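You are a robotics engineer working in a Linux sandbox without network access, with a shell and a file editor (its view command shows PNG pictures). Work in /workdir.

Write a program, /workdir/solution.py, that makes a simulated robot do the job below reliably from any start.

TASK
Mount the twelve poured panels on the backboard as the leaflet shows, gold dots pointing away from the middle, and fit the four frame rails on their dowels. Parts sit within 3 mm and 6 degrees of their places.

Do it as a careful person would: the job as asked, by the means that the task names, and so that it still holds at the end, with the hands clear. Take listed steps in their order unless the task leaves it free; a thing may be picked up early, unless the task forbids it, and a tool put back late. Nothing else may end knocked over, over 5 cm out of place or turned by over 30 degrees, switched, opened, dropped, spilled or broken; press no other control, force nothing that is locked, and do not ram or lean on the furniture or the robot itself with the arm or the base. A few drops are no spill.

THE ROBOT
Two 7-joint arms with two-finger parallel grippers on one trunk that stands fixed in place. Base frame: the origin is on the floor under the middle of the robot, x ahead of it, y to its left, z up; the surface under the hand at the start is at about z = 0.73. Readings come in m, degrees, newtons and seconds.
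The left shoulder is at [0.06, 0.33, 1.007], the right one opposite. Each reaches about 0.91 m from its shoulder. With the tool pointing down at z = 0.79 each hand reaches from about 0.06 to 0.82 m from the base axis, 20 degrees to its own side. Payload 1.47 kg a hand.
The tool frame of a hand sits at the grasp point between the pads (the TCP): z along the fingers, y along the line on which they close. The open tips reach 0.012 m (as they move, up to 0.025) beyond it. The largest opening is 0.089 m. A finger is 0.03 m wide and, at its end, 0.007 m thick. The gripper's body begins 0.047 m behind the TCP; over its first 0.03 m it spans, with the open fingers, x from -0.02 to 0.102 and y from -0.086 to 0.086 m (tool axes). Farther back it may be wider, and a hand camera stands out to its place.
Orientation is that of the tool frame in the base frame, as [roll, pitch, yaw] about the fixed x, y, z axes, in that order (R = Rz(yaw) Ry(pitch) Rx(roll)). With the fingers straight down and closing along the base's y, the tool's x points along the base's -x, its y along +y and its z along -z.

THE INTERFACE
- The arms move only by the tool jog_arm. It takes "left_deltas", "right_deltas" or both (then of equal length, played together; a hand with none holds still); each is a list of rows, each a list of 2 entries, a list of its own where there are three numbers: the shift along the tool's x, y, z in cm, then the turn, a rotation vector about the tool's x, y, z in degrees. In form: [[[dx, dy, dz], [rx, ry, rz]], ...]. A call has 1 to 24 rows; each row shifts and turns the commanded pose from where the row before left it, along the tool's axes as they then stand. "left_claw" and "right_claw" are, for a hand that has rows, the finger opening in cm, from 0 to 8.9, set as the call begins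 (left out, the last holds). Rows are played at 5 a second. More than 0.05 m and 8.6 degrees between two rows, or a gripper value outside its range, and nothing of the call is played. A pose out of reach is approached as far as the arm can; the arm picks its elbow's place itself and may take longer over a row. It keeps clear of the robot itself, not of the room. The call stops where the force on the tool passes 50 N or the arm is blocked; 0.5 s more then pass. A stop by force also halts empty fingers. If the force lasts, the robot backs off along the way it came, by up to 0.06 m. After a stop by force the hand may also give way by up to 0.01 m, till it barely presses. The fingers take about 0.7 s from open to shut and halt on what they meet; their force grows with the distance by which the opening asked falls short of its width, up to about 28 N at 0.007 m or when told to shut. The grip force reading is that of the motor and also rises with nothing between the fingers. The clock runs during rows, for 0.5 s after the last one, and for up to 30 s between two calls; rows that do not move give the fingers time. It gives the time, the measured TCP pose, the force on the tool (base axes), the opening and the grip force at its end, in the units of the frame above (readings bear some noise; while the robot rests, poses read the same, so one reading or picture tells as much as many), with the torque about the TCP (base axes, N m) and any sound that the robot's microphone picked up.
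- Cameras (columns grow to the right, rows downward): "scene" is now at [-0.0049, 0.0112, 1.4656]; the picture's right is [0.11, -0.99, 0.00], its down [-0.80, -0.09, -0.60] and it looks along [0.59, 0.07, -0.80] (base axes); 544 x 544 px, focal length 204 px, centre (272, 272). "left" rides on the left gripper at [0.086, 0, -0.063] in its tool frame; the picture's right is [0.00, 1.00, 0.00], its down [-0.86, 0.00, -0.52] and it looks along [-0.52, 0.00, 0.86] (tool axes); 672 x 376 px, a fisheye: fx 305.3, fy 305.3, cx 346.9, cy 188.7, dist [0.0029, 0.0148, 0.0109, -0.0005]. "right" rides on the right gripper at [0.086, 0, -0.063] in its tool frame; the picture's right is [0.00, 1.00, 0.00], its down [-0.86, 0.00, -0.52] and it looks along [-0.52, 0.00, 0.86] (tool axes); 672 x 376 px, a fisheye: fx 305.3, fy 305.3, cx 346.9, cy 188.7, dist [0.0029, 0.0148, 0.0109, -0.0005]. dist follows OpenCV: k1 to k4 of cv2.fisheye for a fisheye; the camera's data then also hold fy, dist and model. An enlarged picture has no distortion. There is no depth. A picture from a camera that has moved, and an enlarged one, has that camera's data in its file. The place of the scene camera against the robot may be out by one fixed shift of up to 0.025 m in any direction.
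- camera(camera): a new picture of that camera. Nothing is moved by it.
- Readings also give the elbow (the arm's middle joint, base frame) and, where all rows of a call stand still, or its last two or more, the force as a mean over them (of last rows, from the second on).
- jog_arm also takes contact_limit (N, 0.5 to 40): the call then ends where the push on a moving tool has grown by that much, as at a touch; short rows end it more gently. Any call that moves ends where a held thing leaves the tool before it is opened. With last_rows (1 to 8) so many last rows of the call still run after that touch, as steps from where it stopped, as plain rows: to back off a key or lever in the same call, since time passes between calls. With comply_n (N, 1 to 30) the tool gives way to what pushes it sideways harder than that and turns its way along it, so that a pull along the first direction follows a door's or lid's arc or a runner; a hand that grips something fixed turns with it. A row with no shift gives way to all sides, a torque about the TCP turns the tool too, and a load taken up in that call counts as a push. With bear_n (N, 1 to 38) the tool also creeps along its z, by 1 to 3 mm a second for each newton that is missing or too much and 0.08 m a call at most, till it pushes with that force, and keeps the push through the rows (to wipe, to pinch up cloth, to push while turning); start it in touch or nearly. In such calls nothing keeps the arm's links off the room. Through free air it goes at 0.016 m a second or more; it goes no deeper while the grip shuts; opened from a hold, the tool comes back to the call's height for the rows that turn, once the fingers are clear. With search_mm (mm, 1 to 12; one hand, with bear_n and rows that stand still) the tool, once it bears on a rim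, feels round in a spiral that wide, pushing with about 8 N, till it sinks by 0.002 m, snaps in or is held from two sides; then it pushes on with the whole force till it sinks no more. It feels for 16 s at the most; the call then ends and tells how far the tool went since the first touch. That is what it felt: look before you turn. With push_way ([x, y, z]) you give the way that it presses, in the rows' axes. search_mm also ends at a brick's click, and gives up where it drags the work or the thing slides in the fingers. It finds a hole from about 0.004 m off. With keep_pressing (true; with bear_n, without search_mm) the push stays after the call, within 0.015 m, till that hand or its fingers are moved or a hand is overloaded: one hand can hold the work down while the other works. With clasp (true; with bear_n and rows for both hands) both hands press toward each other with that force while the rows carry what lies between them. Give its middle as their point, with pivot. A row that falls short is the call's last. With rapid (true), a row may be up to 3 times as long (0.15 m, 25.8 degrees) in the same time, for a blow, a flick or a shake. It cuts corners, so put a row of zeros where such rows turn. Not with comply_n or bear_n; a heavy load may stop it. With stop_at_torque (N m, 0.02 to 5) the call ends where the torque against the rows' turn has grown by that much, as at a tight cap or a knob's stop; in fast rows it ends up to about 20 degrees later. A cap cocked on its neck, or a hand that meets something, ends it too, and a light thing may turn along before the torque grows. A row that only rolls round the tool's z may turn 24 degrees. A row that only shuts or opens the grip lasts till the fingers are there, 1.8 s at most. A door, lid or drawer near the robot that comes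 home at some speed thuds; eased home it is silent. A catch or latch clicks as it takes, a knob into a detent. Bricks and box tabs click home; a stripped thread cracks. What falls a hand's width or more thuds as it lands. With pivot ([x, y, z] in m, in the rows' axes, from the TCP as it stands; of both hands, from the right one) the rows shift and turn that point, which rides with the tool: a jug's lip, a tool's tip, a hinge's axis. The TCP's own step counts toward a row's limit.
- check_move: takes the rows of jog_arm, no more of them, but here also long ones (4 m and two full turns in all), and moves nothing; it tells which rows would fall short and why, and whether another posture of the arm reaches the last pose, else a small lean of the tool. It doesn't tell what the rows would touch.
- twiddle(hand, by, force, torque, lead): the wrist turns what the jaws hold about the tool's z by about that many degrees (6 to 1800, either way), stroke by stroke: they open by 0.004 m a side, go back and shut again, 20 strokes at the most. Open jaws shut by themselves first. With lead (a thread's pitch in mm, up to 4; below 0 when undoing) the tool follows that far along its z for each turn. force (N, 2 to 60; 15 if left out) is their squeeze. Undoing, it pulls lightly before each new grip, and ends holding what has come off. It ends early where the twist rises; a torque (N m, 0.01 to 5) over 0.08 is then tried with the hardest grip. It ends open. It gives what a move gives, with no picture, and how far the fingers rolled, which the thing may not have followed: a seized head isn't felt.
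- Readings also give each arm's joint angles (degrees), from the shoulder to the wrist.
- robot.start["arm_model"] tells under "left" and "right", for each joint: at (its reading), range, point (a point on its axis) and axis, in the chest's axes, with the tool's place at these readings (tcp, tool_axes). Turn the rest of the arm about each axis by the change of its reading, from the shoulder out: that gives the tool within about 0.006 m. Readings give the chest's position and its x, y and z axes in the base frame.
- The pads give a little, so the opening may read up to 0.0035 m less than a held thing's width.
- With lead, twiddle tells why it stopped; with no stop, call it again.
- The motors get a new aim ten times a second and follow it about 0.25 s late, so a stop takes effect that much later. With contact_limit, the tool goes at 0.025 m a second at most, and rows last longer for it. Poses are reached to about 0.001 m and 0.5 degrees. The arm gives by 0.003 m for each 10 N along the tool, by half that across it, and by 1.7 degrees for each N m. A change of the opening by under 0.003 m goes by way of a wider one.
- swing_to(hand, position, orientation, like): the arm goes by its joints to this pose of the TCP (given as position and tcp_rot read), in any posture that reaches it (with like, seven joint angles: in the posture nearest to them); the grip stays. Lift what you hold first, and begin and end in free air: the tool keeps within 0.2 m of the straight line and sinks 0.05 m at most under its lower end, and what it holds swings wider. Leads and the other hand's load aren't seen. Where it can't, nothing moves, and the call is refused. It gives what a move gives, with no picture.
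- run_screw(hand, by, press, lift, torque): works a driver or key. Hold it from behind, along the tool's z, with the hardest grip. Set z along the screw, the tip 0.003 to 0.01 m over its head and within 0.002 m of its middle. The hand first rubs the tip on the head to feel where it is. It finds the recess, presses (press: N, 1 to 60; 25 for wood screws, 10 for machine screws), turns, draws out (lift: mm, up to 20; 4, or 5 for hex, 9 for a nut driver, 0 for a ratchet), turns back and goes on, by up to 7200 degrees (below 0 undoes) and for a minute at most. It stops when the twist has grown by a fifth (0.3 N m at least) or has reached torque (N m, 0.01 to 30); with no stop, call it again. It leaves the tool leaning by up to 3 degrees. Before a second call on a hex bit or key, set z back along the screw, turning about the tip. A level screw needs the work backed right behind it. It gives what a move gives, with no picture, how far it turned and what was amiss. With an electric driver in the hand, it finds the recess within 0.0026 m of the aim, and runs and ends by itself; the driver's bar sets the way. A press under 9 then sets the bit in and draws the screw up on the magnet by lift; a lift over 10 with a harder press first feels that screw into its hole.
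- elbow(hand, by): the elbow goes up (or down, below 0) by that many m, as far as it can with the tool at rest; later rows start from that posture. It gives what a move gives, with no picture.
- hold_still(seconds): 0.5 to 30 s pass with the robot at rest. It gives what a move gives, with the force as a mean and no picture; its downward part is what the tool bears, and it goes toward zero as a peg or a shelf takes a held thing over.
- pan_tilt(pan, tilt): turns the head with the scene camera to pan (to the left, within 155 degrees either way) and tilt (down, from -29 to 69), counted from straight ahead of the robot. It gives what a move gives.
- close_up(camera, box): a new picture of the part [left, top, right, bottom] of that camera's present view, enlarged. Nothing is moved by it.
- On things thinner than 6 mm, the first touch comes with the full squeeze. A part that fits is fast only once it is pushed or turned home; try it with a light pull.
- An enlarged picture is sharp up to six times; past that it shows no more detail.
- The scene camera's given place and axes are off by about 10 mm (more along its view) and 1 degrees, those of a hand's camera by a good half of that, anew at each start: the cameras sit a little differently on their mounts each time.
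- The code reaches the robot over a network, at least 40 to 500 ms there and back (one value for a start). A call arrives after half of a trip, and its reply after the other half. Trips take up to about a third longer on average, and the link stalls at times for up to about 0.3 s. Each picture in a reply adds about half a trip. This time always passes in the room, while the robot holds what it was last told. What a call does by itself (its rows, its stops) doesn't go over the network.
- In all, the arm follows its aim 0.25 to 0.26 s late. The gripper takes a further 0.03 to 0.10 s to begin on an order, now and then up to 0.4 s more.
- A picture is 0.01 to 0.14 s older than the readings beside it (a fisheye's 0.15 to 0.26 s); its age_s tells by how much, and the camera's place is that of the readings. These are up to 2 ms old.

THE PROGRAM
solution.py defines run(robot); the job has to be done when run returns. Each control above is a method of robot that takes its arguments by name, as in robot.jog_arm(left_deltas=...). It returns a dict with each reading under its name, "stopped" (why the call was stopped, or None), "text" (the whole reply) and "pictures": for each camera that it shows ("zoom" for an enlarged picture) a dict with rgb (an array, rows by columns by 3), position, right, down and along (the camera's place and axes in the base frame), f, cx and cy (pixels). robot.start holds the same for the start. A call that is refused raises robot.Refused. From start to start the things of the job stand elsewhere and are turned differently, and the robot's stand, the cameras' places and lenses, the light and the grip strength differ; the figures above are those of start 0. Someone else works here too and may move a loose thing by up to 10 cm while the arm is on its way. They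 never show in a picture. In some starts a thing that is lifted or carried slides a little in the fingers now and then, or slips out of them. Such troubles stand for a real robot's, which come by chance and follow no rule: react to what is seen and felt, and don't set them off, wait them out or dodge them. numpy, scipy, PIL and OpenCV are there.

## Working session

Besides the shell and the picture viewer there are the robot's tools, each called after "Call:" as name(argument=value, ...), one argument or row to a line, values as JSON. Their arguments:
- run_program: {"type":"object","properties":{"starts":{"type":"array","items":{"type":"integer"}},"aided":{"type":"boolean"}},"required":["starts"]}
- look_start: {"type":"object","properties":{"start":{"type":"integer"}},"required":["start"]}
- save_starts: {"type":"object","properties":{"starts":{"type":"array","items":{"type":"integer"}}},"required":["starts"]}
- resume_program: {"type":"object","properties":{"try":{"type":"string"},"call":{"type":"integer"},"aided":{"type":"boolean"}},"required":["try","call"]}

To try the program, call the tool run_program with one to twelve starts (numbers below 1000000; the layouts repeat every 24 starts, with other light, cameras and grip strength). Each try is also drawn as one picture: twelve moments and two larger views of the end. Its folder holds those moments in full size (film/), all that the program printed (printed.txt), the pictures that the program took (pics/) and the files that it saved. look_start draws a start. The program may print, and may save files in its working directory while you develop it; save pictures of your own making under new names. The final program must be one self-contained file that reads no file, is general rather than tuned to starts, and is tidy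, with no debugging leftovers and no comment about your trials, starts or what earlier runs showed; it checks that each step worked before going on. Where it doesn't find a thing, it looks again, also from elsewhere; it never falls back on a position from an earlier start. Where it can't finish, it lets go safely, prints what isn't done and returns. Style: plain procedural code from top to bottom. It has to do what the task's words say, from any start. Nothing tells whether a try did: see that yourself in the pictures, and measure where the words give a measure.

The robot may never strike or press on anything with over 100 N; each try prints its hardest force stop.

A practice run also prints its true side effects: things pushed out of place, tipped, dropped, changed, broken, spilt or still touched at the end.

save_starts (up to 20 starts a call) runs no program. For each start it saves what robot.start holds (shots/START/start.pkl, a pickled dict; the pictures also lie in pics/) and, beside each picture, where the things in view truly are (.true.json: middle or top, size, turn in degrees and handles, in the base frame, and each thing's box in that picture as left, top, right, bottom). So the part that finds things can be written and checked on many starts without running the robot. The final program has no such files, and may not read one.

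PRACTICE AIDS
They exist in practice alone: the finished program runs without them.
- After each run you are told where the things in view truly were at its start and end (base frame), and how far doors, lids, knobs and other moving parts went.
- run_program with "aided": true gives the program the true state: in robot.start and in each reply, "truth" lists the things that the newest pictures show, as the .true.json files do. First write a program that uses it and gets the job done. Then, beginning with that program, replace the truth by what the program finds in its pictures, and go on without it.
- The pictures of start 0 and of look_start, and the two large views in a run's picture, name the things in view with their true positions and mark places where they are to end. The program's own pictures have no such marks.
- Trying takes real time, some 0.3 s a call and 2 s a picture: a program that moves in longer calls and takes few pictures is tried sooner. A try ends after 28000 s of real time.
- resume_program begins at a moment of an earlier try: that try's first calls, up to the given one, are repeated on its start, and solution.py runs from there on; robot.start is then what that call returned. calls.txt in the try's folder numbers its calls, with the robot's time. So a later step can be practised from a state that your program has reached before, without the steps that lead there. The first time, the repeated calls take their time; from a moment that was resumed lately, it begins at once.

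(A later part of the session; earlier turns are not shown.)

```bash
cd /workdir; cat src/p0_head.py src/p1_geo.py src/p2_move.py
```

```text
"""Mounts the twelve poured panels and the four frame rails on the backboard.

Poses are 4 x 4 matrices in the base frame; lengths are in m and angles in degrees.
The board's frame lies on the middle of its top, with x away from the robot and z up.
A part's frame lies in its middle, with z up as it is mounted; a rail runs along its x.
"""
import itertools

import cv2
import numpy as np
from numpy.linalg import inv, norm
from scipy.spatial.transform import Rotation

HANDS = ("left", "right")
OUTWARD = {"left": 1, "right": -1}

# The kit.
PANEL = np.array([0.025, 0.025, 0.008])         # half sizes
PAINT = np.array([0.02475, 0.02475, 0.0])       # a panel's painted face
LONG_RAIL = np.array([0.149, 0.009, 0.014])
SHORT_RAIL = np.array([0.0985, 0.009, 0.014])
BOARD = np.array([0.122, 0.154, 0.005])         # with the battens round it
PITCH = 0.064
CELLS = np.array([(i * PITCH, j * PITCH, 0) for i in (1, 0, -1) for j in (1.5, 0.5, -0.5, -1.5)])
DOWELS = np.array([(i * x, j * y, 0) for x, y in ((0.108, 0.1), (0.06, 0.14)) for i in (1, -1) for j in (1, -1)])
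GRID = np.array([0.1, 0.13, 0.0])               # round the blocks
BLOCK = np.array([0.0125, 0.0125, 0.007])        # half widths, and the height of its shoulder
PEG_HEIGHT = 0.012                              # of the blocks and dowels, at most
HOLE_INSET = (0.0385, 0.049)                    # from the ends of a short and of a long rail
FRAME = np.array([0.117, 0.149, 0.0])           # round the finished work
SKETCH_SCALE = 0.441                            # of the leaflet's picture from above
SHEET = np.array([0.149, 0.21, 0.03])           # the leaflet on its stand
SHEET_MIDDLE = (0.085, 0.127, -0.03)            # from that picture's middle

# The work station, from the board's middle: the board lies on a mat, and the mat on a table beside a wall.
MAT = np.array([0.17, 0.44, 0.0055])
MAT_AHEAD = -0.055
TABLE = np.array([0.37, 0.6, 0.2])
TABLE_AHEAD = 0.1
TABLE_HEIGHT = 0.73                             # roughly, in the base frame
WALL_ASIDE = -0.63

# The hand.
OPEN = 0.089
FINGER_HALF_WIDTH = 0.015
HOVER = 0.065
RELEASE = 0.005                                 # by how much the fingers open to let go
STRETCH_MARGIN = 0.006
ROLLS = np.array([0, 8, -8, 16, -16, 24, -24])
REGRIP_COST = 3.0
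RETRY_COST = 1.5                                # for a grip like one that has failed

# Seeing.
FACE_STEP = 0.001
HOLE_DARKNESS = 0.1
LOOSE = np.array([0.01, 0.01, 0.01, 0.25, 0.25, 0.25])    # how far a pose may be out, in m and radians
LEVEL = LOOSE * (1, 1, 0.05, 0.02, 0.02, 1)               # the same for a thing that lies flat

state = {}


class Trouble(Exception):
    """A step didn't work; the message says which."""


class Refusal(Trouble):
    """The robot wouldn't take a call."""


class Blocked(Trouble):
    """Something stands where nothing was seen."""


# ---------------------------------------------------------------- geometry

def shift(x=0.0, y=0.0, z=0.0):
    pose = np.eye(4)
    pose[:3, 3] = x, y, z
    return pose


def twist(six):
    """The pose with this shift and this rotation vector (radians)."""
    pose = shift(*six[:3])
    pose[:3, :3] = cv2.Rodrigues(np.array(six[3:], float))[0]
    return pose


def turn(axis, degrees):
    return twist(np.radians(degrees) * np.eye(6)[3 + "xyz".index(axis)])


def six_of(pose):
    return np.r_[pose[:3, 3], Rotation.from_matrix(pose[:3, :3]).as_rotvec()]


def apart(a, b):
    """Distance and angle between two poses."""
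    six = six_of(inv(a) @ b)
    return norm(six[:3]), np.degrees(norm(six[3:]))


def is_near(a, b, distance, angle):
    return bool(np.less(apart(a, b), (distance, angle)).all())


def pose_of(position, axes):
    """The pose at a position whose x, y and z come nearest to these three axes."""
    pose = shift(*position)
    pose[:3, :3] = Rotation.from_matrix(np.transpose(axes)).as_matrix()
    return pose


def moved_to(pose, position):
    return shift(*(position - pose[:3, 3])) @ pose


def apply(pose, points):
    return np.asarray(points) @ pose[:3, :3].T + pose[:3, 3]


def tilt_of(pose):
    return np.degrees(np.arccos(np.clip(pose[2, 2], -1, 1)))


def corners(half):
    return np.array(list(itertools.product((-1, 1), repeat=3))) * half


def box_points(low, high, step):
    """Points all over the faces of a box."""
    ticks = [np.linspace(a, b, 2 + int(abs(b - a) / step)) for a, b in zip(low, high)]
    points = np.stack(np.meshgrid(*ticks), -1).reshape(-1, 3)
    return points[(np.isclose(points, low) | np.isclose(points, high)).any(1)]


def surface(half, step):
    return box_points(-half, half, step)


def gap(points, boxes):
    """Least distance from the points to the boxes (pose, half size); negative inside one."""
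    middle = (points.min(0) + points.max(0)) / 2
    radius = norm(points - middle, axis=1).max()
    least = 0.05
    for pose, half in boxes:
        if (np.abs((middle - pose[:3, 3]) @ pose[:3, :3]) - half).max() - radius < least:
            out = np.abs((points - pose[:3, 3]) @ pose[:3, :3]) - half
            least = min(least, (norm(np.maximum(out, 0), axis=1) + np.minimum(out.max(1), 0)).min())
    return least


DOWN = turn("y", 180)


# ---------------------------------------------------------------- the arms' geometry

def learn_arms(start):
    chest = pose_of(start["chest position"], start["chest axes"])
    for hand in HANDS:
        model = start["arm_model"][hand]
        axes = np.array(model["axis"]) @ chest[:3, :3].T
        axes /= norm(axes, axis=1)[:, None]
        points = apply(chest, model["point"])
        tip = chest @ pose_of(model["tcp"], model["tool_axes"])
        wrist = apply(inv(tip), points[4])
        state[hand] = {
            "at": np.array(model["at"]), "range": np.array(model["range"]), "axes": axes,
            "points": points, "tip": tip, "cross": np.cross(np.eye(3), axes[:, None]),
            "shoulder": points[1], "wrist back": -wrist[2], "wrist out": norm(wrist[:2]),
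            "length": norm(points[3] - points[1]) + norm(points[4] - points[3]), "load": None}


def forward(hand, angles):
    """The tool's pose, and each joint's point and axis, at these joint angles."""
    arm = state[hand]
    change = np.radians(angles - arm["at"])[:, None, None]
    turns = np.eye(3) + np.sin(change) * arm["cross"] + (1 - np.cos(change)) * arm["cross"] @ arm["cross"]
    pose, points, axes = np.eye(4), np.empty((7, 3)), np.empty((7, 3))
    for k in range(7):
        points[k], axes[k] = apply(pose, arm["points"][k]), pose[:3, :3] @ arm["axes"][k]
        pose[:3, :3] = pose[:3, :3] @ turns[k]
        pose[:3, 3] = points[k] - pose[:3, :3] @ arm["points"][k]
    return pose @ arm["tip"], points, axes


def spare_reach(hand, poses):
    """How much longer the arm could stretch at these tool poses."""
    arm = state[hand]
    way = poses[..., :3, 2]
    line = poses[..., :3, 3] - arm["wrist back"] * way - arm["shoulder"]
    along = (line * way).sum(-1)
    across = norm(line - along[..., None] * way, axis=-1) - arm["wrist out"]
    return arm["length"] - STRETCH_MARGIN - np.hypot(along, across)


def posture(hand, pose, like=None):
    """Joint angles for a tool pose, with the elbow up and never out to the side; or None."""
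    if spare_reach(hand, pose) < -0.003:
        return None
    arm, side = state[hand], OUTWARD[hand]
    line = pose[:3, 3] - arm["wrist back"] * pose[:3, 2] - arm["shoulder"]
    margin = 8 if like is None else -0.5
    if like is None:
        far = np.hypot(line[0], line[1])
        like = np.array([np.degrees(np.arctan2(line[1], line[0])) * arm["axes"][0, 2],
                         150 * (far - 0.42), 0, 200 - 180 * far, 0, 60, 0])
        now, _, axes = forward(hand, like)
        like[6] = np.degrees(np.arctan2(np.cross(now[:3, 0], pose[:3, 0]) @ axes[6], now[:3, 0] @ pose[:3, 0]))
    angles = like.copy()
    elbow_limit = max(side * arm["shoulder"][1] + 0.005, side * (arm["shoulder"][1] + 0.6 * line[1]))
    for _ in range(40):
        now, points, axes = forward(hand, angles)
        excess = max(0.0, side * points[3, 1] - elbow_limit)
        error = np.r_[pose[:3, 3] - now[:3, 3], 0.3 * cv2.Rodrigues(pose[:3, :3] @ now[:3, :3].T)[0].ravel(),
                      0.004 * np.radians(like[2] - angles[2]), -0.1 * excess]
        slope = np.zeros((8, 7))
        slope[:3], slope[3:6], slope[6, 2] = np.cross(axes, now[:3, 3] - points).T, 0.3 * axes.T, 0.004
        slope[7, :3] = 0.1 * side * np.cross(axes[:3], points[3] - points[:3])[:, 1] * (excess > 0)
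        step = np.degrees(np.linalg.solve(slope.T @ slope + 1e-5 * np.eye(7), slope.T @ error))
        angles += step * min(1.0, 20 / (np.abs(step).max() + 1e-9))
        if np.abs(step).max() < 0.3:
            break
    angles[6] = (angles[6] + 180) % 360 - 180
    in_range = np.all(angles > arm["range"][:, 0] + margin) and np.all(angles < arm["range"][:, 1] - margin)
    return angles if norm(error[:6]) < 0.003 and in_range and angles[5] > 15 and angles[3] > 25 else None


def tip_reach(opening):
    """How far the fingertips stand beyond the TCP at this opening."""
    return np.sqrt(0.055 ** 2 - (opening / 2 - 0.009) ** 2) - 0.030


def finger_points(opening):
    key = ("fingers", round(opening, 3))
    if key not in state:
        inner, tip = opening / 2, tip_reach(opening)
        finger = np.vstack([
            box_points((-FINGER_HALF_WIDTH, inner, tip - 0.02), (FINGER_HALF_WIDTH, inner + 0.007, tip), 0.004),
            box_points((-FINGER_HALF_WIDTH, inner, tip - 0.04), (FINGER_HALF_WIDTH, inner + 0.012, tip - 0.02), 0.01),
            box_points((-0.012, inner, -0.047), (0.012, inner + 0.042, tip - 0.045), 0.012)])
        state[key] = np.vstack([finger, finger * (1, -1, 1)])
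    return state[key]


BODY_POINTS = np.vstack([box_points((-0.02, -0.05, -0.077), (0.02, 0.05, -0.047), 0.02),
                         box_points((0.04, -0.03, -0.12), (0.104, 0.03, -0.047), 0.02),
                         box_points((-0.042, -0.056, -0.16), (0.042, 0.056, -0.07), 0.03),
                         box_points((-0.055, -0.055, -0.3), (0.055, 0.055, -0.16), 0.04)])


def parked(hand):
    """Where a hand waits, ahead of its shoulder."""
    return shift(*state[hand]["shoulder"] + (0.25, 0, -0.03)) @ turn("z", 90 * OUTWARD[hand]) @ DOWN


def other_hand(hand):
    return HANDS[1 - HANDS.index(hand)]


def part_boxes(but=None):
    return [(part["pose"], part["half"]) for part in state["parts"] if part is not but and part["pose"] is not None]


def ground_under(points, things=()):
    """The height of the table, the mat, the board or any of these boxes at points."""
    heights = state["furniture"]["table"][0][2, 3] + TABLE[2]
    for pose, half in [state["furniture"]["mat"], state["furniture"]["board"], *things]:
        inside = (np.abs((points - pose[:3, 3]) * (1, 1, 0) @ pose[:3, :3]) < half).all(-1)
        heights = np.maximum(heights, inside * (pose[2, 3] + np.abs(pose[2, :3]) @ half))
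    return heights


def lying(half, pose, side):
    """The pose of a box that lies level on the ground at a pose's place and heading, rolled onto a side."""
    height = ground_under(pose[:3, 3]) + half[1 if side % 180 else 2]
    return shift(*pose[:2, 3], height) @ turn("z", np.degrees(np.arctan2(pose[1, 0], pose[0, 0]))) @ turn("x", side)


def along_sight(eye, pose, height):
    """A pose moved toward an eye, or away from it, to a height."""
    sight = pose[:3, 3] - eye
    return moved_to(pose, eye + sight * (height - eye[2]) / sight[2])


def obstacles(hand, but=None):
    """All that is known to be in a hand's way, as boxes; the other hand counts as parked unless it holds a part."""
    other = other_hand(hand)
    if state[other]["load"]:
        part, held = state[other]["load"]
        beside = [(tool(other) @ shift(0.025, 0, -0.14), np.array([0.08, 0.06, 0.16])),
                  (tool(other) @ held, part["half"])]
    else:
        beside = [(shift(*parked(other)[:3, 3] + (-0.1, 0, 0.16)), np.array([0.18, 0.12, 0.2]))]
    return list(state["furniture"].values()) + state["pegs"] + state["felt"] + part_boxes(but) + beside


def room_for_hand(pose, opening, boxes):
    """The fingers' clearance at a pose; the hand's body has to keep 6 mm more."""
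    return min(gap(apply(pose, finger_points(opening)), boxes), gap(apply(pose, BODY_POINTS), boxes) - 0.006)


def leg(hand, start, goal, start_angles=None):
    """Tool poses with their postures along a straight line, turning as the joints allow; or None."""
    first = posture(hand, start) if start_angles is None else start_angles
    last = posture(hand, goal)
    if first is None or last is None:
        return None
    count = int(max(apart(start, goal)[0] / 0.04, np.abs(last - first).max() / 15)) + 1
    steps = []
    for share in np.arange(1, count) / count:
        like = first + share * (last - first)
        pose = moved_to(forward(hand, like)[0], start[:3, 3] + share * (goal - start)[:3, 3])
        steps.append((pose, posture(hand, pose, like)))
    steps.append((goal, last))
    before = first
    for _, angles in steps:
        if angles is None or np.abs(angles - before).max() > 100:
            return None
        before = angles
    return steps


def ways_round(start, goal, detours):
    """Pairs of stops between two tool poses: first up and over, then anywhere round about."""
    lane = state["board"][0, 3] - 0.06
    for rise, back in itertools.product((0, 0.03, 0.07, 0.12, 0.18), (1.0, lane, lane - 0.08)):
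        height = min(start[2, 3], goal[2, 3]) + rise
        yield [moved_to(end, np.array([min(end[0, 3], back), end[1, 3], max(end[2, 3], height)]))
               for end in (start, goal)]
    random = np.random.default_rng(0)
    for size in np.linspace(0.05, 0.25, detours):
        yield [shift(*size * random.uniform((-1, -1, 0), (0.5, 1, 0.6))) @ end
               @ turn("z", size * random.uniform(-200, 200)) for end in (start, goal)]


def route(hand, start, goal, opening, load=None, start_angles=None, detours=0):
    """The lowest clear way between two tool poses; load is (part, its pose in the tool's frame)."""
    part, held = load or (None, None)
    boxes = obstacles(hand, but=part)
    carried = apply(held, surface(part["half"], 0.012)) if load else None

    def room(pose):
        free = room_for_hand(pose, opening, boxes)
        return min(free, gap(apply(pose, carried), boxes)) if load else free

    needed = min(0.012, room(start) - 0.002, room(goal) - 0.002)
    for stops in ways_round(start, goal, detours):
        steps, here, angles = [], start, start_angles
        for stop in stops + [goal]:
            if stop is goal or min(np.abs(stop - here).max(), np.abs(stop - goal).max()) > 1e-6:
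                more = room(stop) >= needed and leg(hand, here, stop, angles)
                if not more or any(room(pose) < needed for pose, _ in more):
                    break
                steps.append(more)
                here, angles = more[-1]
        else:
            return steps
    return None


# ---------------------------------------------------------------- moving

def ask(name, **arguments):
    try:
        return getattr(state["robot"], name)(**arguments)
    except state["robot"].Refused as refusal:
        raise Refusal(f"{name} was refused: {refusal}") from None


def call(name, **arguments):
    """Asks the robot for a move and keeps the readings at its end."""
    state["reply"] = ask(name, **arguments)
    return state["reply"]


def reading(hand, name):
    return np.array(state["reply"][f"{hand}_{name}"], float)


def tool(hand):
    pose = shift(*reading(hand, "position"))
    pose[:3, :3] = Rotation.from_euler("xyz", reading(hand, "tcp_rot"), degrees=True).as_matrix()
    return pose


def jog(hand, goal, step=0.02, opening=None, **options):
    """Moves the tool straight to a pose; returns why the move was stopped, or None."""
    start = tool(hand)
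    distance, angle = apart(start, goal)
    count = int(max(distance / step, angle / 5)) + 1
    spin = six_of(inv(start) @ goal)[3:] / count
    rows = []
    for k in range(count):
        axes = (start @ twist(np.r_[0, 0, 0, k * spin]))[:3, :3]
        rows.append([(100 * (goal - start)[:3, 3] @ axes / count).tolist(), np.degrees(spin).tolist()])
    if "contact_limit" not in options:
        rows.append([[0, 0, 0], [0, 0, 0]])
    if opening is not None:
        options[f"{hand}_claw"] = 100 * min(opening, OPEN)
    for first in range(0, len(rows), 24):
        stopped = call("jog_arm", **{f"{hand}_deltas": rows[first:first + 24]}, **options)["stopped"]
        if stopped:
            return stopped
    return None


def set_fingers(hand, opening):
    """Opens or shuts the fingers with the tool at rest; returns the opening that they come to."""
    call("jog_arm", **{f"{hand}_deltas": [[[0, 0, 0], [0, 0, 0]]] * 6, f"{hand}_claw": 100 * min(opening, OPEN)})
    return float(reading(hand, "width"))


def swing(hand, pose, angles):
    try:
        stopped = call("swing_to", hand=hand, position=pose[:3, 3].tolist(), like=angles.tolist(),
                       orientation=Rotation.from_matrix(pose[:3, :3]).as_euler("xyz", degrees=True).tolist())["stopped"]
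    except Refusal:
        stopped = jog(hand, pose)
    if stopped:
        raise Trouble(f"the {hand} hand was stopped: {stopped}")
    if apart(tool(hand), pose)[0] > 0.01:
        raise Trouble(f"the {hand} hand fell short")


def on_course(hand, angles, steps):
    """Whether one swing to the last of these steps keeps the tool and the elbow to those before it."""
    for k, (pose, wanted) in enumerate(steps[:-1]):
        passing, points, _ = forward(hand, angles + (steps[-1][1] - angles) * (k + 1) / len(steps))
        if apart(passing, pose)[0] > 0.008 or OUTWARD[hand] * (points - forward(hand, wanted)[1])[3, 1] > 0.012:
            return False
    return np.abs(steps[-1][1] - angles).max() < 120


def follow(hand, legs):
    """Goes along a route in swings that are short enough to keep to it."""
    for steps in legs:
        while steps:
            count = 1
            while count < len(steps) and on_course(hand, reading(hand, "joint angles"), steps[:count + 1]):
                count += 1
            swing(hand, *steps[count - 1])
            steps = steps[count:]


def route_from_here(hand, goal, detours=0):
    return route(hand, tool(hand), goal, float(reading(hand, "width")), state[hand]["load"],
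                 reading(hand, "joint angles"), detours)


def travel(hand, goal):
    legs = route_from_here(hand, goal, 400)
    if legs is None:
        raise Trouble(f"the {hand} hand finds no clear way")
    follow(hand, legs)


def park(hand):
    if apart(tool(hand), parked(hand))[0] > 0.01:
        travel(hand, parked(hand))


def work_with(hand):
    """Gets the other hand out of this one's way."""
    park(other_hand(hand))


# ---------------------------------------------------------------- pictures

def camera_pose(picture):
    return pose_of(picture["position"], [picture[key] for key in ("right", "down", "along")])


def learn_cameras(start):
    state["lens"] = dict(start["pictures"])
    state["balance"] = {camera: np.ones(3) for camera in start["pictures"]}
    state["mount"] = {hand: inv(tool(hand)) @ camera_pose(start["pictures"][hand]) for hand in HANDS}


def project(picture, points):
    """Pixel (column, row) of points in the base frame."""
    x, y, z = np.moveaxis(apply(inv(picture["pose"]), points), -1, 0)
    if picture.get("model") == "fisheye":
        radius = np.hypot(x, y) + 1e-12
        angle = np.arctan2(radius, z)
        scale = angle * np.polyval(np.r_[picture["dist"][::-1], 1], angle ** 2) / radius
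    else:
        scale = 1 / np.maximum(z, 1e-6)
    return np.stack([picture["cx"] - 0.5 + picture["f"] * scale * x,
                     picture["cy"] - 0.5 + picture["f"] * scale * y], -1)


def sample(image, pixels):
    """An image's values at pixels; NaN outside it."""
    pixels = np.clip(pixels, -1e4, 1e4).astype(np.float32)
    grid = pixels.reshape(-1, pixels.shape[-2], 2)
    values = cv2.remap(image, grid, None, cv2.INTER_LINEAR, borderValue=(np.nan,) * 4)
    return values.reshape(pixels.shape[:-1] + image.shape[2:])


def plane_points(pose, half_x, half_y, step):
    """A grid of points on a pose's x-y plane, laid out as seen from above with x up."""
    xs, ys = (step * np.arange(int(half / step), -int(half / step) - 1, -1) for half in (half_x, half_y))
    return apply(pose, np.stack(np.broadcast_arrays(xs[:, None], ys[None, :], 0.0), -1))


def smoothed(picture, point, blur):
    """The picture in balanced colours, smoothed over about blur metres at a point."""
    width = blur * picture["f"] / norm(point - picture["pose"][:3, 3])
    level = int(round(2 * np.log2(max(0.5, width))))
    if level not in picture["smooth"]:
        balanced = picture["rgb"] * state["balance"][picture["camera"]].astype(np.float32)
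        picture["smooth"][level] = cv2.GaussianBlur(balanced, (0, 0), 2 ** (level / 2))
    return picture["smooth"][level]


def colours_at(picture, points, blur=0.0):
    return sample(smoothed(picture, points.reshape(-1, 3)[::7].mean(0), blur), project(picture, points))


def placed(picture, camera, pose):
    """A picture along with its camera's name and pose."""
    return dict(picture, camera=camera, pose=pose, smooth={})


def snap(hand, points):
    """An enlarged picture of the part of a hand camera's view that holds these points."""
    pose = tool(hand) @ state["mount"][hand]
    size = np.array(state["lens"][hand]["rgb"].shape[1::-1])
    pixels = project(placed(state["lens"][hand], hand, pose), points)
    low = np.clip(pixels.min(0), 0, size - 40)
    high = np.clip(pixels.max(0), low + 40, size)
    reply = ask("close_up", camera=hand, box=np.r_[low, high].round().astype(int).tolist())
    return dict(placed(reply["pictures"]["zoom"], hand, pose), base=tool(hand))


def in_plain_view(hand, poses, points):
    """For each tool pose, whether the hand's camera sees all the points clear of the fingers."""
    local = np.einsum("nji,nkj->nki", poses[:, :3, :3], points - poses[:, None, :3, 3])
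    pixels = project(placed(state["lens"][hand], hand, state["mount"][hand]), local)
    return np.all((pixels > (110, 8)) & (pixels < (585, 236)), axis=(1, 2))


def go_to_see(hand, points, distance, preference=lambda poses: 0.0):
    """Brings a hand's camera to where it sees the points from about this distance; False if it can't."""
    middle, here = points.mean(0), tool(hand)
    spots = [middle + distance * far * (turn("z", azimuth) @ turn("y", slant))[:3, 2]
             for far in (1.0, 1.2) for slant in (0, 12, 24, 36, 48) for azimuth in range(0, 360, 30 if slant else 360)]
    ways = np.array([turn("z", yaw) @ DOWN @ turn("y", lean)
                     for yaw in range(0, 360, 30) for lean in (-12, 0, 12, 24, 36)])
    poses = np.repeat(ways[None], len(spots), 0)
    poses[:, :, :3, 3] = np.array(spots)[:, None] - ways[:, :3, :3] @ state["mount"][hand][:3, 3]
    poses = np.concatenate([poses.reshape(-1, 4, 4), here[None]])
    sight = (poses @ state["mount"][hand])[:, :3, 3] - middle
    length = norm(sight, axis=1)
    cost = (np.arccos(sight[:, 2] / length) ** 2 + 2 * np.abs(np.log(length / distance)) + 1 + poses[:, 2, 2]
            + 0.3 * norm(poses[:, :3, 3] - here[:3, 3], axis=1) + 0.04 * norm(poses[:, :3, 0] - here[:3, 0], axis=1)
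            + preference(poses))
    cost[-1] -= 0.1
    usable = in_plain_view(hand, poses, points) & (spare_reach(hand, poses) > 0.015)
    for index in sorted(np.flatnonzero(usable), key=lambda index: cost[index])[:150]:
        pose = poses[index]
        if room_for_hand(pose, OPEN, obstacles(hand)) > 0.03 and posture(hand, pose) is not None:
            legs = [] if index == len(poses) - 1 else route_from_here(hand, pose)
            if legs is not None:
                work_with(hand)
                follow(hand, legs)
                set_fingers(hand, OPEN)
                return True
    return False


def look(hand, points, distance, preference=lambda poses: 0.0):
    """A picture of the points with a hand's camera, or None if it can't be brought to see them."""
    return snap(hand, points) if go_to_see(hand, points, distance, preference) else None


def nearer_first(point):
    return sorted(HANDS, key=lambda hand: norm(point - state[hand]["shoulder"]))


# ---------------------------------------------------------------- fitting edges

def cut_up(edges, length):
    """Short pieces of edges (pairs of points), clear of their ends, and the edge that each is from."""
    pieces, sources = [], []
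    for k, (first, last) in enumerate(edges):
        span = norm(last - first)
        count = int(np.clip(span / length, 2, 14))
        stops = first + np.linspace(0.002, span - 0.002, count + 1)[:, None] * (last - first) / span
        pieces += list(zip(stops, stops[1:]))
        sources += [k] * count
    return np.array(pieces), np.array(sources)


def rim(half, height):
    """The four edges of a level rectangle, clockwise as seen from above."""
    points = np.array([(1, 1, 0), (1, -1, 0), (-1, -1, 0), (-1, 1, 0)]) * half + (0, 0, height)
    return np.stack([points, np.roll(points, -1, 0)], 1)


def find_edges(picture, pieces, reach, weigh=None):
    """Where a picture shows pieces of edges, within reach: pixels, normals and how clearly (0 to 1).

    A normal points to the left of its piece. weigh(right, left) rates the colours on the two sides of an edge.
    """
    ends = project(picture, pieces)
    middle, way = ends.mean(1), ends[:, 1] - ends[:, 0]
    normal = way[:, ::-1] * (1, -1) / norm(way, axis=1)[:, None]
    ticks = np.linspace(-1.3, 1.3, 53)
    span = reach * picture["f"] / norm(pieces.mean(1) - picture["pose"][:3, 3], axis=1)
    width = np.maximum(span, 10)
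    grid = (middle[:, None, None] + (width[:, None] * ticks)[..., None, None] * normal[:, None, None]
            + np.linspace(-0.5, 0.5, 9)[:, None] * way[:, None, None])
    profile = sample(smoothed(picture, pieces.mean((0, 1)), reach / 16), grid).mean(2)
    right, left = profile[:, :-10], profile[:, 10:]
    slope = np.nan_to_num(norm(profile[:, 6:-4] - profile[:, 4:-6], axis=-1))
    contrast = np.nan_to_num(norm(left - right, axis=-1) / (norm(left + right, axis=-1) + 60))
    rating = np.nan_to_num(weigh(right, left)) if weigh else np.ones_like(slope)
    before, here, after = slope[:, :-2], slope[:, 1:-1], slope[:, 2:]
    nearness = 1 - 0.5 * (ticks[6:-6] * (width / span)[:, None]) ** 2
    merit = (here > before) * (here >= after) * here * rating[:, 1:-1] * nearness
    best = np.arange(len(pieces)), merit.argmax(1)
    offset = ticks[6:-6][best[1]] + 0.025 * ((after - before) / np.maximum(2 * here - before - after, 1e-6))[best]
    clear = (merit[best] > 0) * (np.minimum(1, contrast / 0.05) * rating)[:, 1:-1][best]
    return middle + (np.clip(offset, -1, 1) * width)[:, None] * normal, normal, clear


def edge_errors(picture, points, found):
    """How far points lie from the edges found for them, in mm across the line of sight."""
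    pixels, normal, _ = found
    size = 1000 * norm(points - picture["pose"][:3, 3], axis=1) / picture["f"]
    return ((project(picture, points) - pixels) * normal).sum(1) * size


def solve(misfit, values, rounds=8, robust=True):
    """Least squares for errors and values that should both be small; errors well over 1 lose their weight."""
    for k in range(rounds):
        errors = misfit(values)
        slopes = np.column_stack([(misfit(values + change) - errors) / 0.01 for change in 0.01 * np.eye(len(values))])
        weighted = slopes.T * (1 + errors ** 2) ** (-robust * (0.5 if k < 3 else 1.0))
        values = values - np.linalg.solve(weighted @ slopes + np.eye(len(values)), weighted @ errors + values)
    return values


def fit_pose(sightings, guess, spread, start, tolerance=0.25):
    """The pose near a guess that best suits sightings (picture, points in its frame, edges found)."""
    def misfit(scaled):
        pose = guess @ twist(scaled * spread)
        return np.concatenate([edge_errors(picture, apply(pose, points), found) * found[2] / tolerance
                               for picture, points, found in sightings])

    return guess @ twist(solve(misfit, six_of(inv(guess) @ start) / spread) * spread)
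```

```bash
cd /workdir; cat src/p3a_board.py src/p3b_see.py
```

```text
# ---------------------------------------------------------------- the board and the cameras' errors

def match_board(picture, around, reach, yaws, heights):
    """(score, pose) of the board's pattern of blocks within reach of a pose."""
    step, best = 0.003, (-1.0, None)
    local = plane_points(np.eye(4), 0.105, 0.138, step)
    pattern = (np.abs(local[:, :, None] - CELLS).max(-1).min(-1) < BLOCK[0]).astype(np.float32)
    for yaw, height in itertools.product(yaws, heights):
        points = plane_points(around @ turn("z", yaw) @ shift(z=BLOCK[2] + height), 0.105 + reach, 0.138 + reach, step)
        red = colours_at(picture, points, step / 2)[..., 0]
        scores = cv2.matchTemplate(np.nan_to_num(red, nan=np.nanpercentile(red, 25)), pattern, cv2.TM_CCOEFF_NORMED)
        unseen = cv2.matchTemplate(np.isnan(red).astype(np.float32), pattern, cv2.TM_CCORR) / pattern.sum()
        _, score, _, (column, row) = cv2.minMaxLoc(np.where(unseen < 0.2, scores, -1))
        if score > best[0]:
            middle = points[row + pattern.shape[0] // 2, column + pattern.shape[1] // 2]
            best = score, moved_to(around @ turn("z", yaw), middle - (0, 0, BLOCK[2]))
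    return best


def set_board(pose):
    """Takes the board's pose and places the work station round it; the leaflet gets ample room till it is seen."""
    state["board"] = pose
    state["pegs"] = [(pose @ shift(*place), np.array([width, width, PEG_HEIGHT]))
                     for places, width in ((CELLS, BLOCK[0]), (DOWELS, 0.003)) for place in places]
    ground = pose @ shift(z=-2 * BOARD[2] - 2 * MAT[2])
    state["furniture"] = {
        "board": (pose @ shift(z=-BOARD[2]), BOARD),
        "mat": (ground @ shift(MAT_AHEAD, 0, MAT[2]), MAT),
        "table": (ground @ shift(TABLE_AHEAD, 0, -TABLE[2]), TABLE),
        "wall": (ground @ shift(y=WALL_ASIDE - 0.5), np.array([2.0, 0.5, 2.0])),
        "leaflet": (ground @ shift(0.14) @ turn("y", 20) @ shift(0.08, 0, 0.13), np.array([0.08, 0.24, 0.13]))}


def find_board():
    """The board's rough pose, from the first pictures or else from all round with the head."""
    around = shift(0.6, 0, TABLE_HEIGHT + 2 * MAT[2] + 2 * BOARD[2])
    pictures = dict(state["lens"])
    for pan in (None, 25, -25, 0):
        if pan is not None:
            call("pan_tilt", pan=pan, tilt=50)
            pictures = ask("camera", camera="scene")["pictures"]
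        score, pose = max((match_board(placed(picture, camera, camera_pose(picture)), around, 0.35,
                                       range(-30, 31, 3), (-0.015, 0.015)) for camera, picture in pictures.items()),
                          key=lambda match: match[0])
        if score > 0.65:
            set_board(moved_to(pose, np.r_[pose[:2, 3], around[2, 3]]))
            return
    raise Trouble("the backboard isn't to be seen")


def block_edges(picture, board, reach):
    """The edges of the blocks' shoulders that stand out against the board: points on them, and where they show."""
    pieces, _ = cut_up(np.vstack([rim(BLOCK, BLOCK[2]) + cell for cell in CELLS]), 0.01)
    points = pieces.mean(1)
    outward = np.cross((0, 0, 1), pieces[:, 1] - pieces[:, 0])
    sight = points - apply(inv(board), picture["pose"][:3, 3])
    slope = (sight * outward).sum(1) / norm(outward, axis=1) / -sight[:, 2]
    found = find_edges(picture, apply(board, pieces), reach,
                       lambda inside, outside: inside[..., 0] > 1.3 * outside[..., 0])
    good = (slope > 0) & (slope < 0.95) & (found[2] > 0.5)
    return points[good], [values[good] for values in found]


def fit_cameras(pictures):
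    """Fits the board's pose and the cameras' mounts to pictures of the bare board; returns the misfit in mm."""
    cameras = sorted({picture["camera"] for picture in pictures})
    spread = np.r_[0.1, 0.1, 0.03, 1e-6, 1e-6, 0.3, np.full(6 * len(cameras), 0.015)]
    board, mounts = state["board"], dict(state["mount"])

    def misfit(scaled):
        changes = [twist(six) for six in (scaled * spread).reshape(-1, 6)]
        errors = []
        for picture, (points, found) in zip(pictures, edges):
            camera = picture["camera"]
            view = dict(picture, pose=picture["base"] @ mounts[camera] @ changes[1 + cameras.index(camera)])
            errors.append(edge_errors(view, apply(board @ changes[0], points), found))
        return np.concatenate(errors) / tolerance

    scaled = np.zeros(len(spread))
    edges = [block_edges(picture, picture["board"], 0.007) for picture in pictures]
    for tolerance in (3.0, 0.5, 0.2):
        scaled = solve(misfit, scaled, 5)
        changes = [twist(six) for six in (scaled * spread).reshape(-1, 6)]
        set_board(board @ changes[0])
        for camera, change in zip(cameras, changes[1:]):
            state["mount"][camera] = mounts[camera] @ change
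        for picture in pictures:
            picture.update(pose=picture["base"] @ state["mount"][picture["camera"]], board=state["board"])
        edges = [block_edges(picture, state["board"], 0.002) for picture in pictures]
    return tolerance * np.median(np.abs(misfit(scaled)))


def shows_board(picture):
    """Whether a picture shows the bare board; if so, its grey sets that camera's colour balance."""
    heights = np.linspace(-0.05, 0.05, 21)
    score, picture["board"] = match_board(picture, state["board"], 0.06, range(-4, 5, 2), heights)
    if score > 0.65:
        between = apply(picture["board"], CELLS[:8] - (PITCH / 2, 0, 0))
        grey = np.nanmedian(sample(cv2.blur(picture["rgb"].astype(np.float32), (9, 9)), project(picture, between)), 0)
        state["balance"][picture["camera"]] = grey.mean() / grey
    return score > 0.65


def look_at_board(hand, half, yaw, lean):
    """A picture of so much of the board, with the hand turned and leaning about so; or None."""
    wanted = (turn("z", yaw * OUTWARD[hand] + 180) @ DOWN @ turn("y", lean))[:3, :3]
    if not go_to_see(hand, apply(state["board"], corners(GRID)), 0.28,
                     lambda poses: 3 * (3 - (poses[:, :3, :3] * wanted).sum((1, 2)))):
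        return None
    return snap(hand, apply(state["board"], corners(half)))


def calibrate():
    """Looks at the board from several sides with each hand."""
    pictures = []
    for hand in reversed(HANDS):
        park(hand)
    for hand in HANDS:
        for yaw, lean in ((190, 24), (190, -12), (270, 12), (0, 24), (90, 0)):
            picture = look_at_board(hand, GRID, yaw, lean)
            if picture and shows_board(picture):
                pictures.append(picture)
                fit_cameras(pictures)
        if sum(picture["camera"] == hand for picture in pictures) < 3:
            raise Trouble(f"the {hand} camera doesn't make out the backboard")
        park(hand)
    if fit_cameras(pictures) > 0.5:
        raise Trouble("the pictures of the backboard don't agree")


# ---------------------------------------------------------------- the leaflet

def find_sketch(picture):
    """The pose of the leaflet's picture from above, with x up the sheet; or None."""
    local = plane_points(np.eye(4), FRAME[0] - 0.02, FRAME[1] - 0.02, 0.003)
    pattern = (np.abs(local[:, :, None] - CELLS).max(-1).min(-1) < PANEL[0]).astype(np.float32)
    outline = rim(FRAME, 0)[:, 0] * SKETCH_SCALE
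    lens = np.array([[picture["f"], 0, picture["cx"] - 0.5], [0, picture["f"], picture["cy"] - 0.5], [0, 0, 1]])
    blue, best = picture["rgb"][..., 2], (0.55, None)
    for share in (0.45, 0.6, 0.75):
        dark = (blue < share * np.percentile(blue, 90)).astype(np.uint8)
        for contour in cv2.findContours(dark, cv2.RETR_LIST, cv2.CHAIN_APPROX_NONE)[0]:
            quad = cv2.approxPolyDP(contour, 0.02 * len(contour), True)[:, 0].astype(float)
            if len(quad) != 4 or cv2.contourArea(contour) < 3000:
                continue
            quad = quad[np.argsort(np.arctan2(*(quad - quad.mean(0)).T[::-1]))]
            for first in range(4):
                pixels = np.roll(quad, first, 0)
                _, spin, place = cv2.solvePnP(outline, pixels, lens, None, flags=cv2.SOLVEPNP_IPPE)
                pose = picture["pose"] @ twist(np.r_[place.ravel(), spin.ravel()])
                misfit = np.abs(project(picture, apply(pose, outline)) - pixels).max() / len(contour)
                if pose[2, 0] > 0.4 and misfit < 0.005:
                    seen = np.nan_to_num(colours_at(picture, apply(pose, local * SKETCH_SCALE)).max(-1))
                    best = max(best, (correlation(seen, pattern), pose), key=lambda match: match[0])
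    return best[1]


def correlation(a, b):
    a, b = a - a.mean(), b - b.mean()
    return float((a * b).sum() / (norm(a) * norm(b) + 1e-9))


def learn_panels(picture, sketch):
    """Cuts the twelve panels' faces out of the leaflet's picture from above."""
    edges = np.vstack([rim(FRAME, 0)] + [rim(PANEL * (1, 1, 0), 0) + cell for cell in CELLS]) * SKETCH_SCALE
    pieces, _ = cut_up(edges, 0.01)
    for reach in (0.0015, 0.0008):
        sketch = fit_pose([(picture, pieces.mean(1), find_edges(picture, apply(sketch, pieces), reach))],
                          sketch, LOOSE, sketch)
    for k, cell in enumerate(CELLS):
        points = apply(sketch, plane_points(shift(*cell), PANEL[0], PANEL[1], FACE_STEP) * SKETCH_SCALE)
        state["parts"].append({"name": f"panel {k % 4 + 1} of row {k // 4 + 1}", "half": PANEL, "pose": None,
                               "face": colours_at(picture, points)})
    state["furniture"]["leaflet"] = sketch @ shift(*SHEET_MIDDLE), SHEET


def read_leaflet():
    """Finds the leaflet behind the board and learns from it which panel goes where, and which way round."""
    for side, distance in ((-0.08, 0.3), (-0.16, 0.33), (0.05, 0.33), (-0.05, 0.42), (0.18, 0.35)):
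        area = state["board"] @ shift(0.19, side, 0.03) @ turn("y", -60)
        for hand in nearer_first(area[:3, 3]):
            picture = look(hand, apply(area, corners(np.array([0.075, 0.5 * distance, 0.02]))), distance,
                           lambda poses: 4 * (poses[:, 0, 3] - area[0, 3] + 0.2))
            sketch = find_sketch(picture) if picture else None
            if sketch is not None:
                learn_panels(snap(hand, apply(sketch, corners(FRAME * SKETCH_SCALE * 1.1))), sketch)
                return
    raise Trouble("the leaflet's picture from above isn't to be seen")


# ---------------------------------------------------------------- panels

def face_pattern(colours, blur):
    """A face's colours without their slow changes, such as glare and shade."""
    sharp = cv2.GaussianBlur(colours, (0, 0), blur / FACE_STEP)
    pattern = (sharp - cv2.GaussianBlur(colours, (0, 0), max(0.009, 4 * blur) / FACE_STEP))[1:-1, 1:-1]
    return pattern / (norm(pattern) + 1e-6)


def face_at(picture, pose):
    points = plane_points(pose @ shift(z=PANEL[2]), PANEL[0], PANEL[1], FACE_STEP)
    return np.nan_to_num(colours_at(picture, points, FACE_STEP / 2))


def face_score(picture, part, pose):
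    """How like a panel's face the picture is at a pose, up to 1."""
    seen = face_at(picture, pose)[1:-1, 1:-1]
    face = part["face"][1:-1, 1:-1]
    return min(float((face_pattern(seen, 0.001) * face_pattern(face, 0.001)).sum()), correlation(seen, face))


def is_best_match(picture, part, pose):
    """Whether no other panel, and no other way round, suits the picture better."""
    return face_score(picture, part, pose) >= max(face_score(picture, other, pose @ turn("z", spin))
                                                  for other in state["parts"][:12] for spin in (0, 90, 180, 270)) - 1e-3


def fit_panel_edges(picture, part, pose, spread, start):
    pieces, sources = cut_up(rim(PAINT, PANEL[2]), 0.006)
    for reach in (0.0025, 0.0015, 0.001):
        found = find_edges(picture, apply(start, pieces), reach)
        start = fit_pose([(picture, pieces.mean(1), found)], pose, spread, start)
    held = found[2] * (np.abs(edge_errors(picture, apply(start, pieces.mean(1)), found)) < 0.4)
    sides = np.bincount(sources, held) / np.bincount(sources)
    return start, face_score(picture, part, start), (sides.mean() + sides.min()) / 2


def fit_panel(picture, part, pose, spread=LOOSE):
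    """A panel's pose from a rough one, by its face and its edges; and how well each of these agrees."""
    def misfit(scaled):
        seen = face_at(picture, pose @ twist(scaled * spread))
        return 10 * (face_pattern(seen, blur) - wanted).ravel()

    scaled, starts = np.zeros(6), [pose]
    for blur in (0.003, 0.0012):
        wanted = face_pattern(part["face"], blur)
        scaled = solve(misfit, scaled, robust=False)
        starts.append(pose @ twist(scaled * spread))
    fits = [fit_panel_edges(picture, part, pose, spread, start) for start in starts]
    return max(fits, key=lambda fit: fit[1] + 2 * fit[2])


def fit_lying_panel(picture, part, rough):
    """Like fit_panel; the panel is taken to lie flat on the ground unless the picture speaks against that."""
    free = fit_panel(picture, part, rough)
    face = along_sight(picture["pose"][:3, 3], free[0] @ shift(z=PANEL[2]), ground_under(free[0][:3, 3]) + 2 * PANEL[2])
    level = lying(PANEL, face, 0)
    flat = fit_panel_edges(picture, part, level, LEVEL, level)
    doubt = 0.2 + 100 * max(0.0, level[2, 3] - free[0][2, 3] - 0.003)
    return flat if flat[1] + 2 * flat[2] > free[1] + 2 * free[2] - doubt else free


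def seen_panel(picture, part, rough, likeness=0.3):
    """A panel's pose if the picture shows it near a rough one; else None."""
    pose, face, edges = fit_lying_panel(picture, part, rough)
    sure = face > likeness and edges > 0.4 and face + edges > 1.2
    return pose if sure and is_best_match(picture, part, pose) else None


def spot_panels(picture, area, half, parts):
    """For each of these panels, the rough poses (score, pose) that it may have in an area of a picture."""
    step, spins = 0.0025, range(0, 360, 15)
    disc = plane_points(np.eye(4), 0.0235, 0.0235, step)
    inside = norm(disc, axis=-1) < 0.0235
    points = plane_points(area @ shift(z=PANEL[2]), *half + PANEL[0], step)
    seen = np.nan_to_num(colours_at(picture, points, 0.0018))
    patches = np.lib.stride_tricks.sliding_window_view(seen, inside.shape, (0, 1))[..., inside]
    faces = np.array([sample(cv2.GaussianBlur(part["face"], (0, 0), 0.0018 / FACE_STEP),
                             (PANEL[0] - apply(turn("z", -spin), disc[inside])[:, 1::-1]) / FACE_STEP).T
                      for part in parts for spin in spins])
    shading = np.linalg.qr(np.polynomial.polynomial.polyvander2d(*disc[inside].T[:2], (2, 2)))[0].astype(np.float32)
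    scores = 0
    for weight, level in ((0.7, lambda values: values @ shading @ shading.T),
                          (0.3, lambda values: values.mean((-2, -1), keepdims=True))):
        a, b = ((values - level(values)).reshape(-1, faces[0].size) for values in (patches, faces))
        scores = scores + weight * (b / norm(b, axis=1)[:, None]) @ a.T / (norm(a, axis=1) + 25)
    spots = []
    for table in scores.reshape(len(parts), len(spins), *patches.shape[:2]):
        best = table.max(0).astype(np.float32)
        rows, columns = np.nonzero((best == cv2.dilate(best, np.ones((11, 11)))) & (best > 0.4))
        middles = points[rows + len(disc) // 2, columns + len(disc) // 2] - (0, 0, PANEL[2])
        spots.append([(score, moved_to(area @ turn("z", spins[k]), middle))
                      for score, k, middle in zip(best[rows, columns], table.argmax(0)[rows, columns], middles)])
    return spots
```

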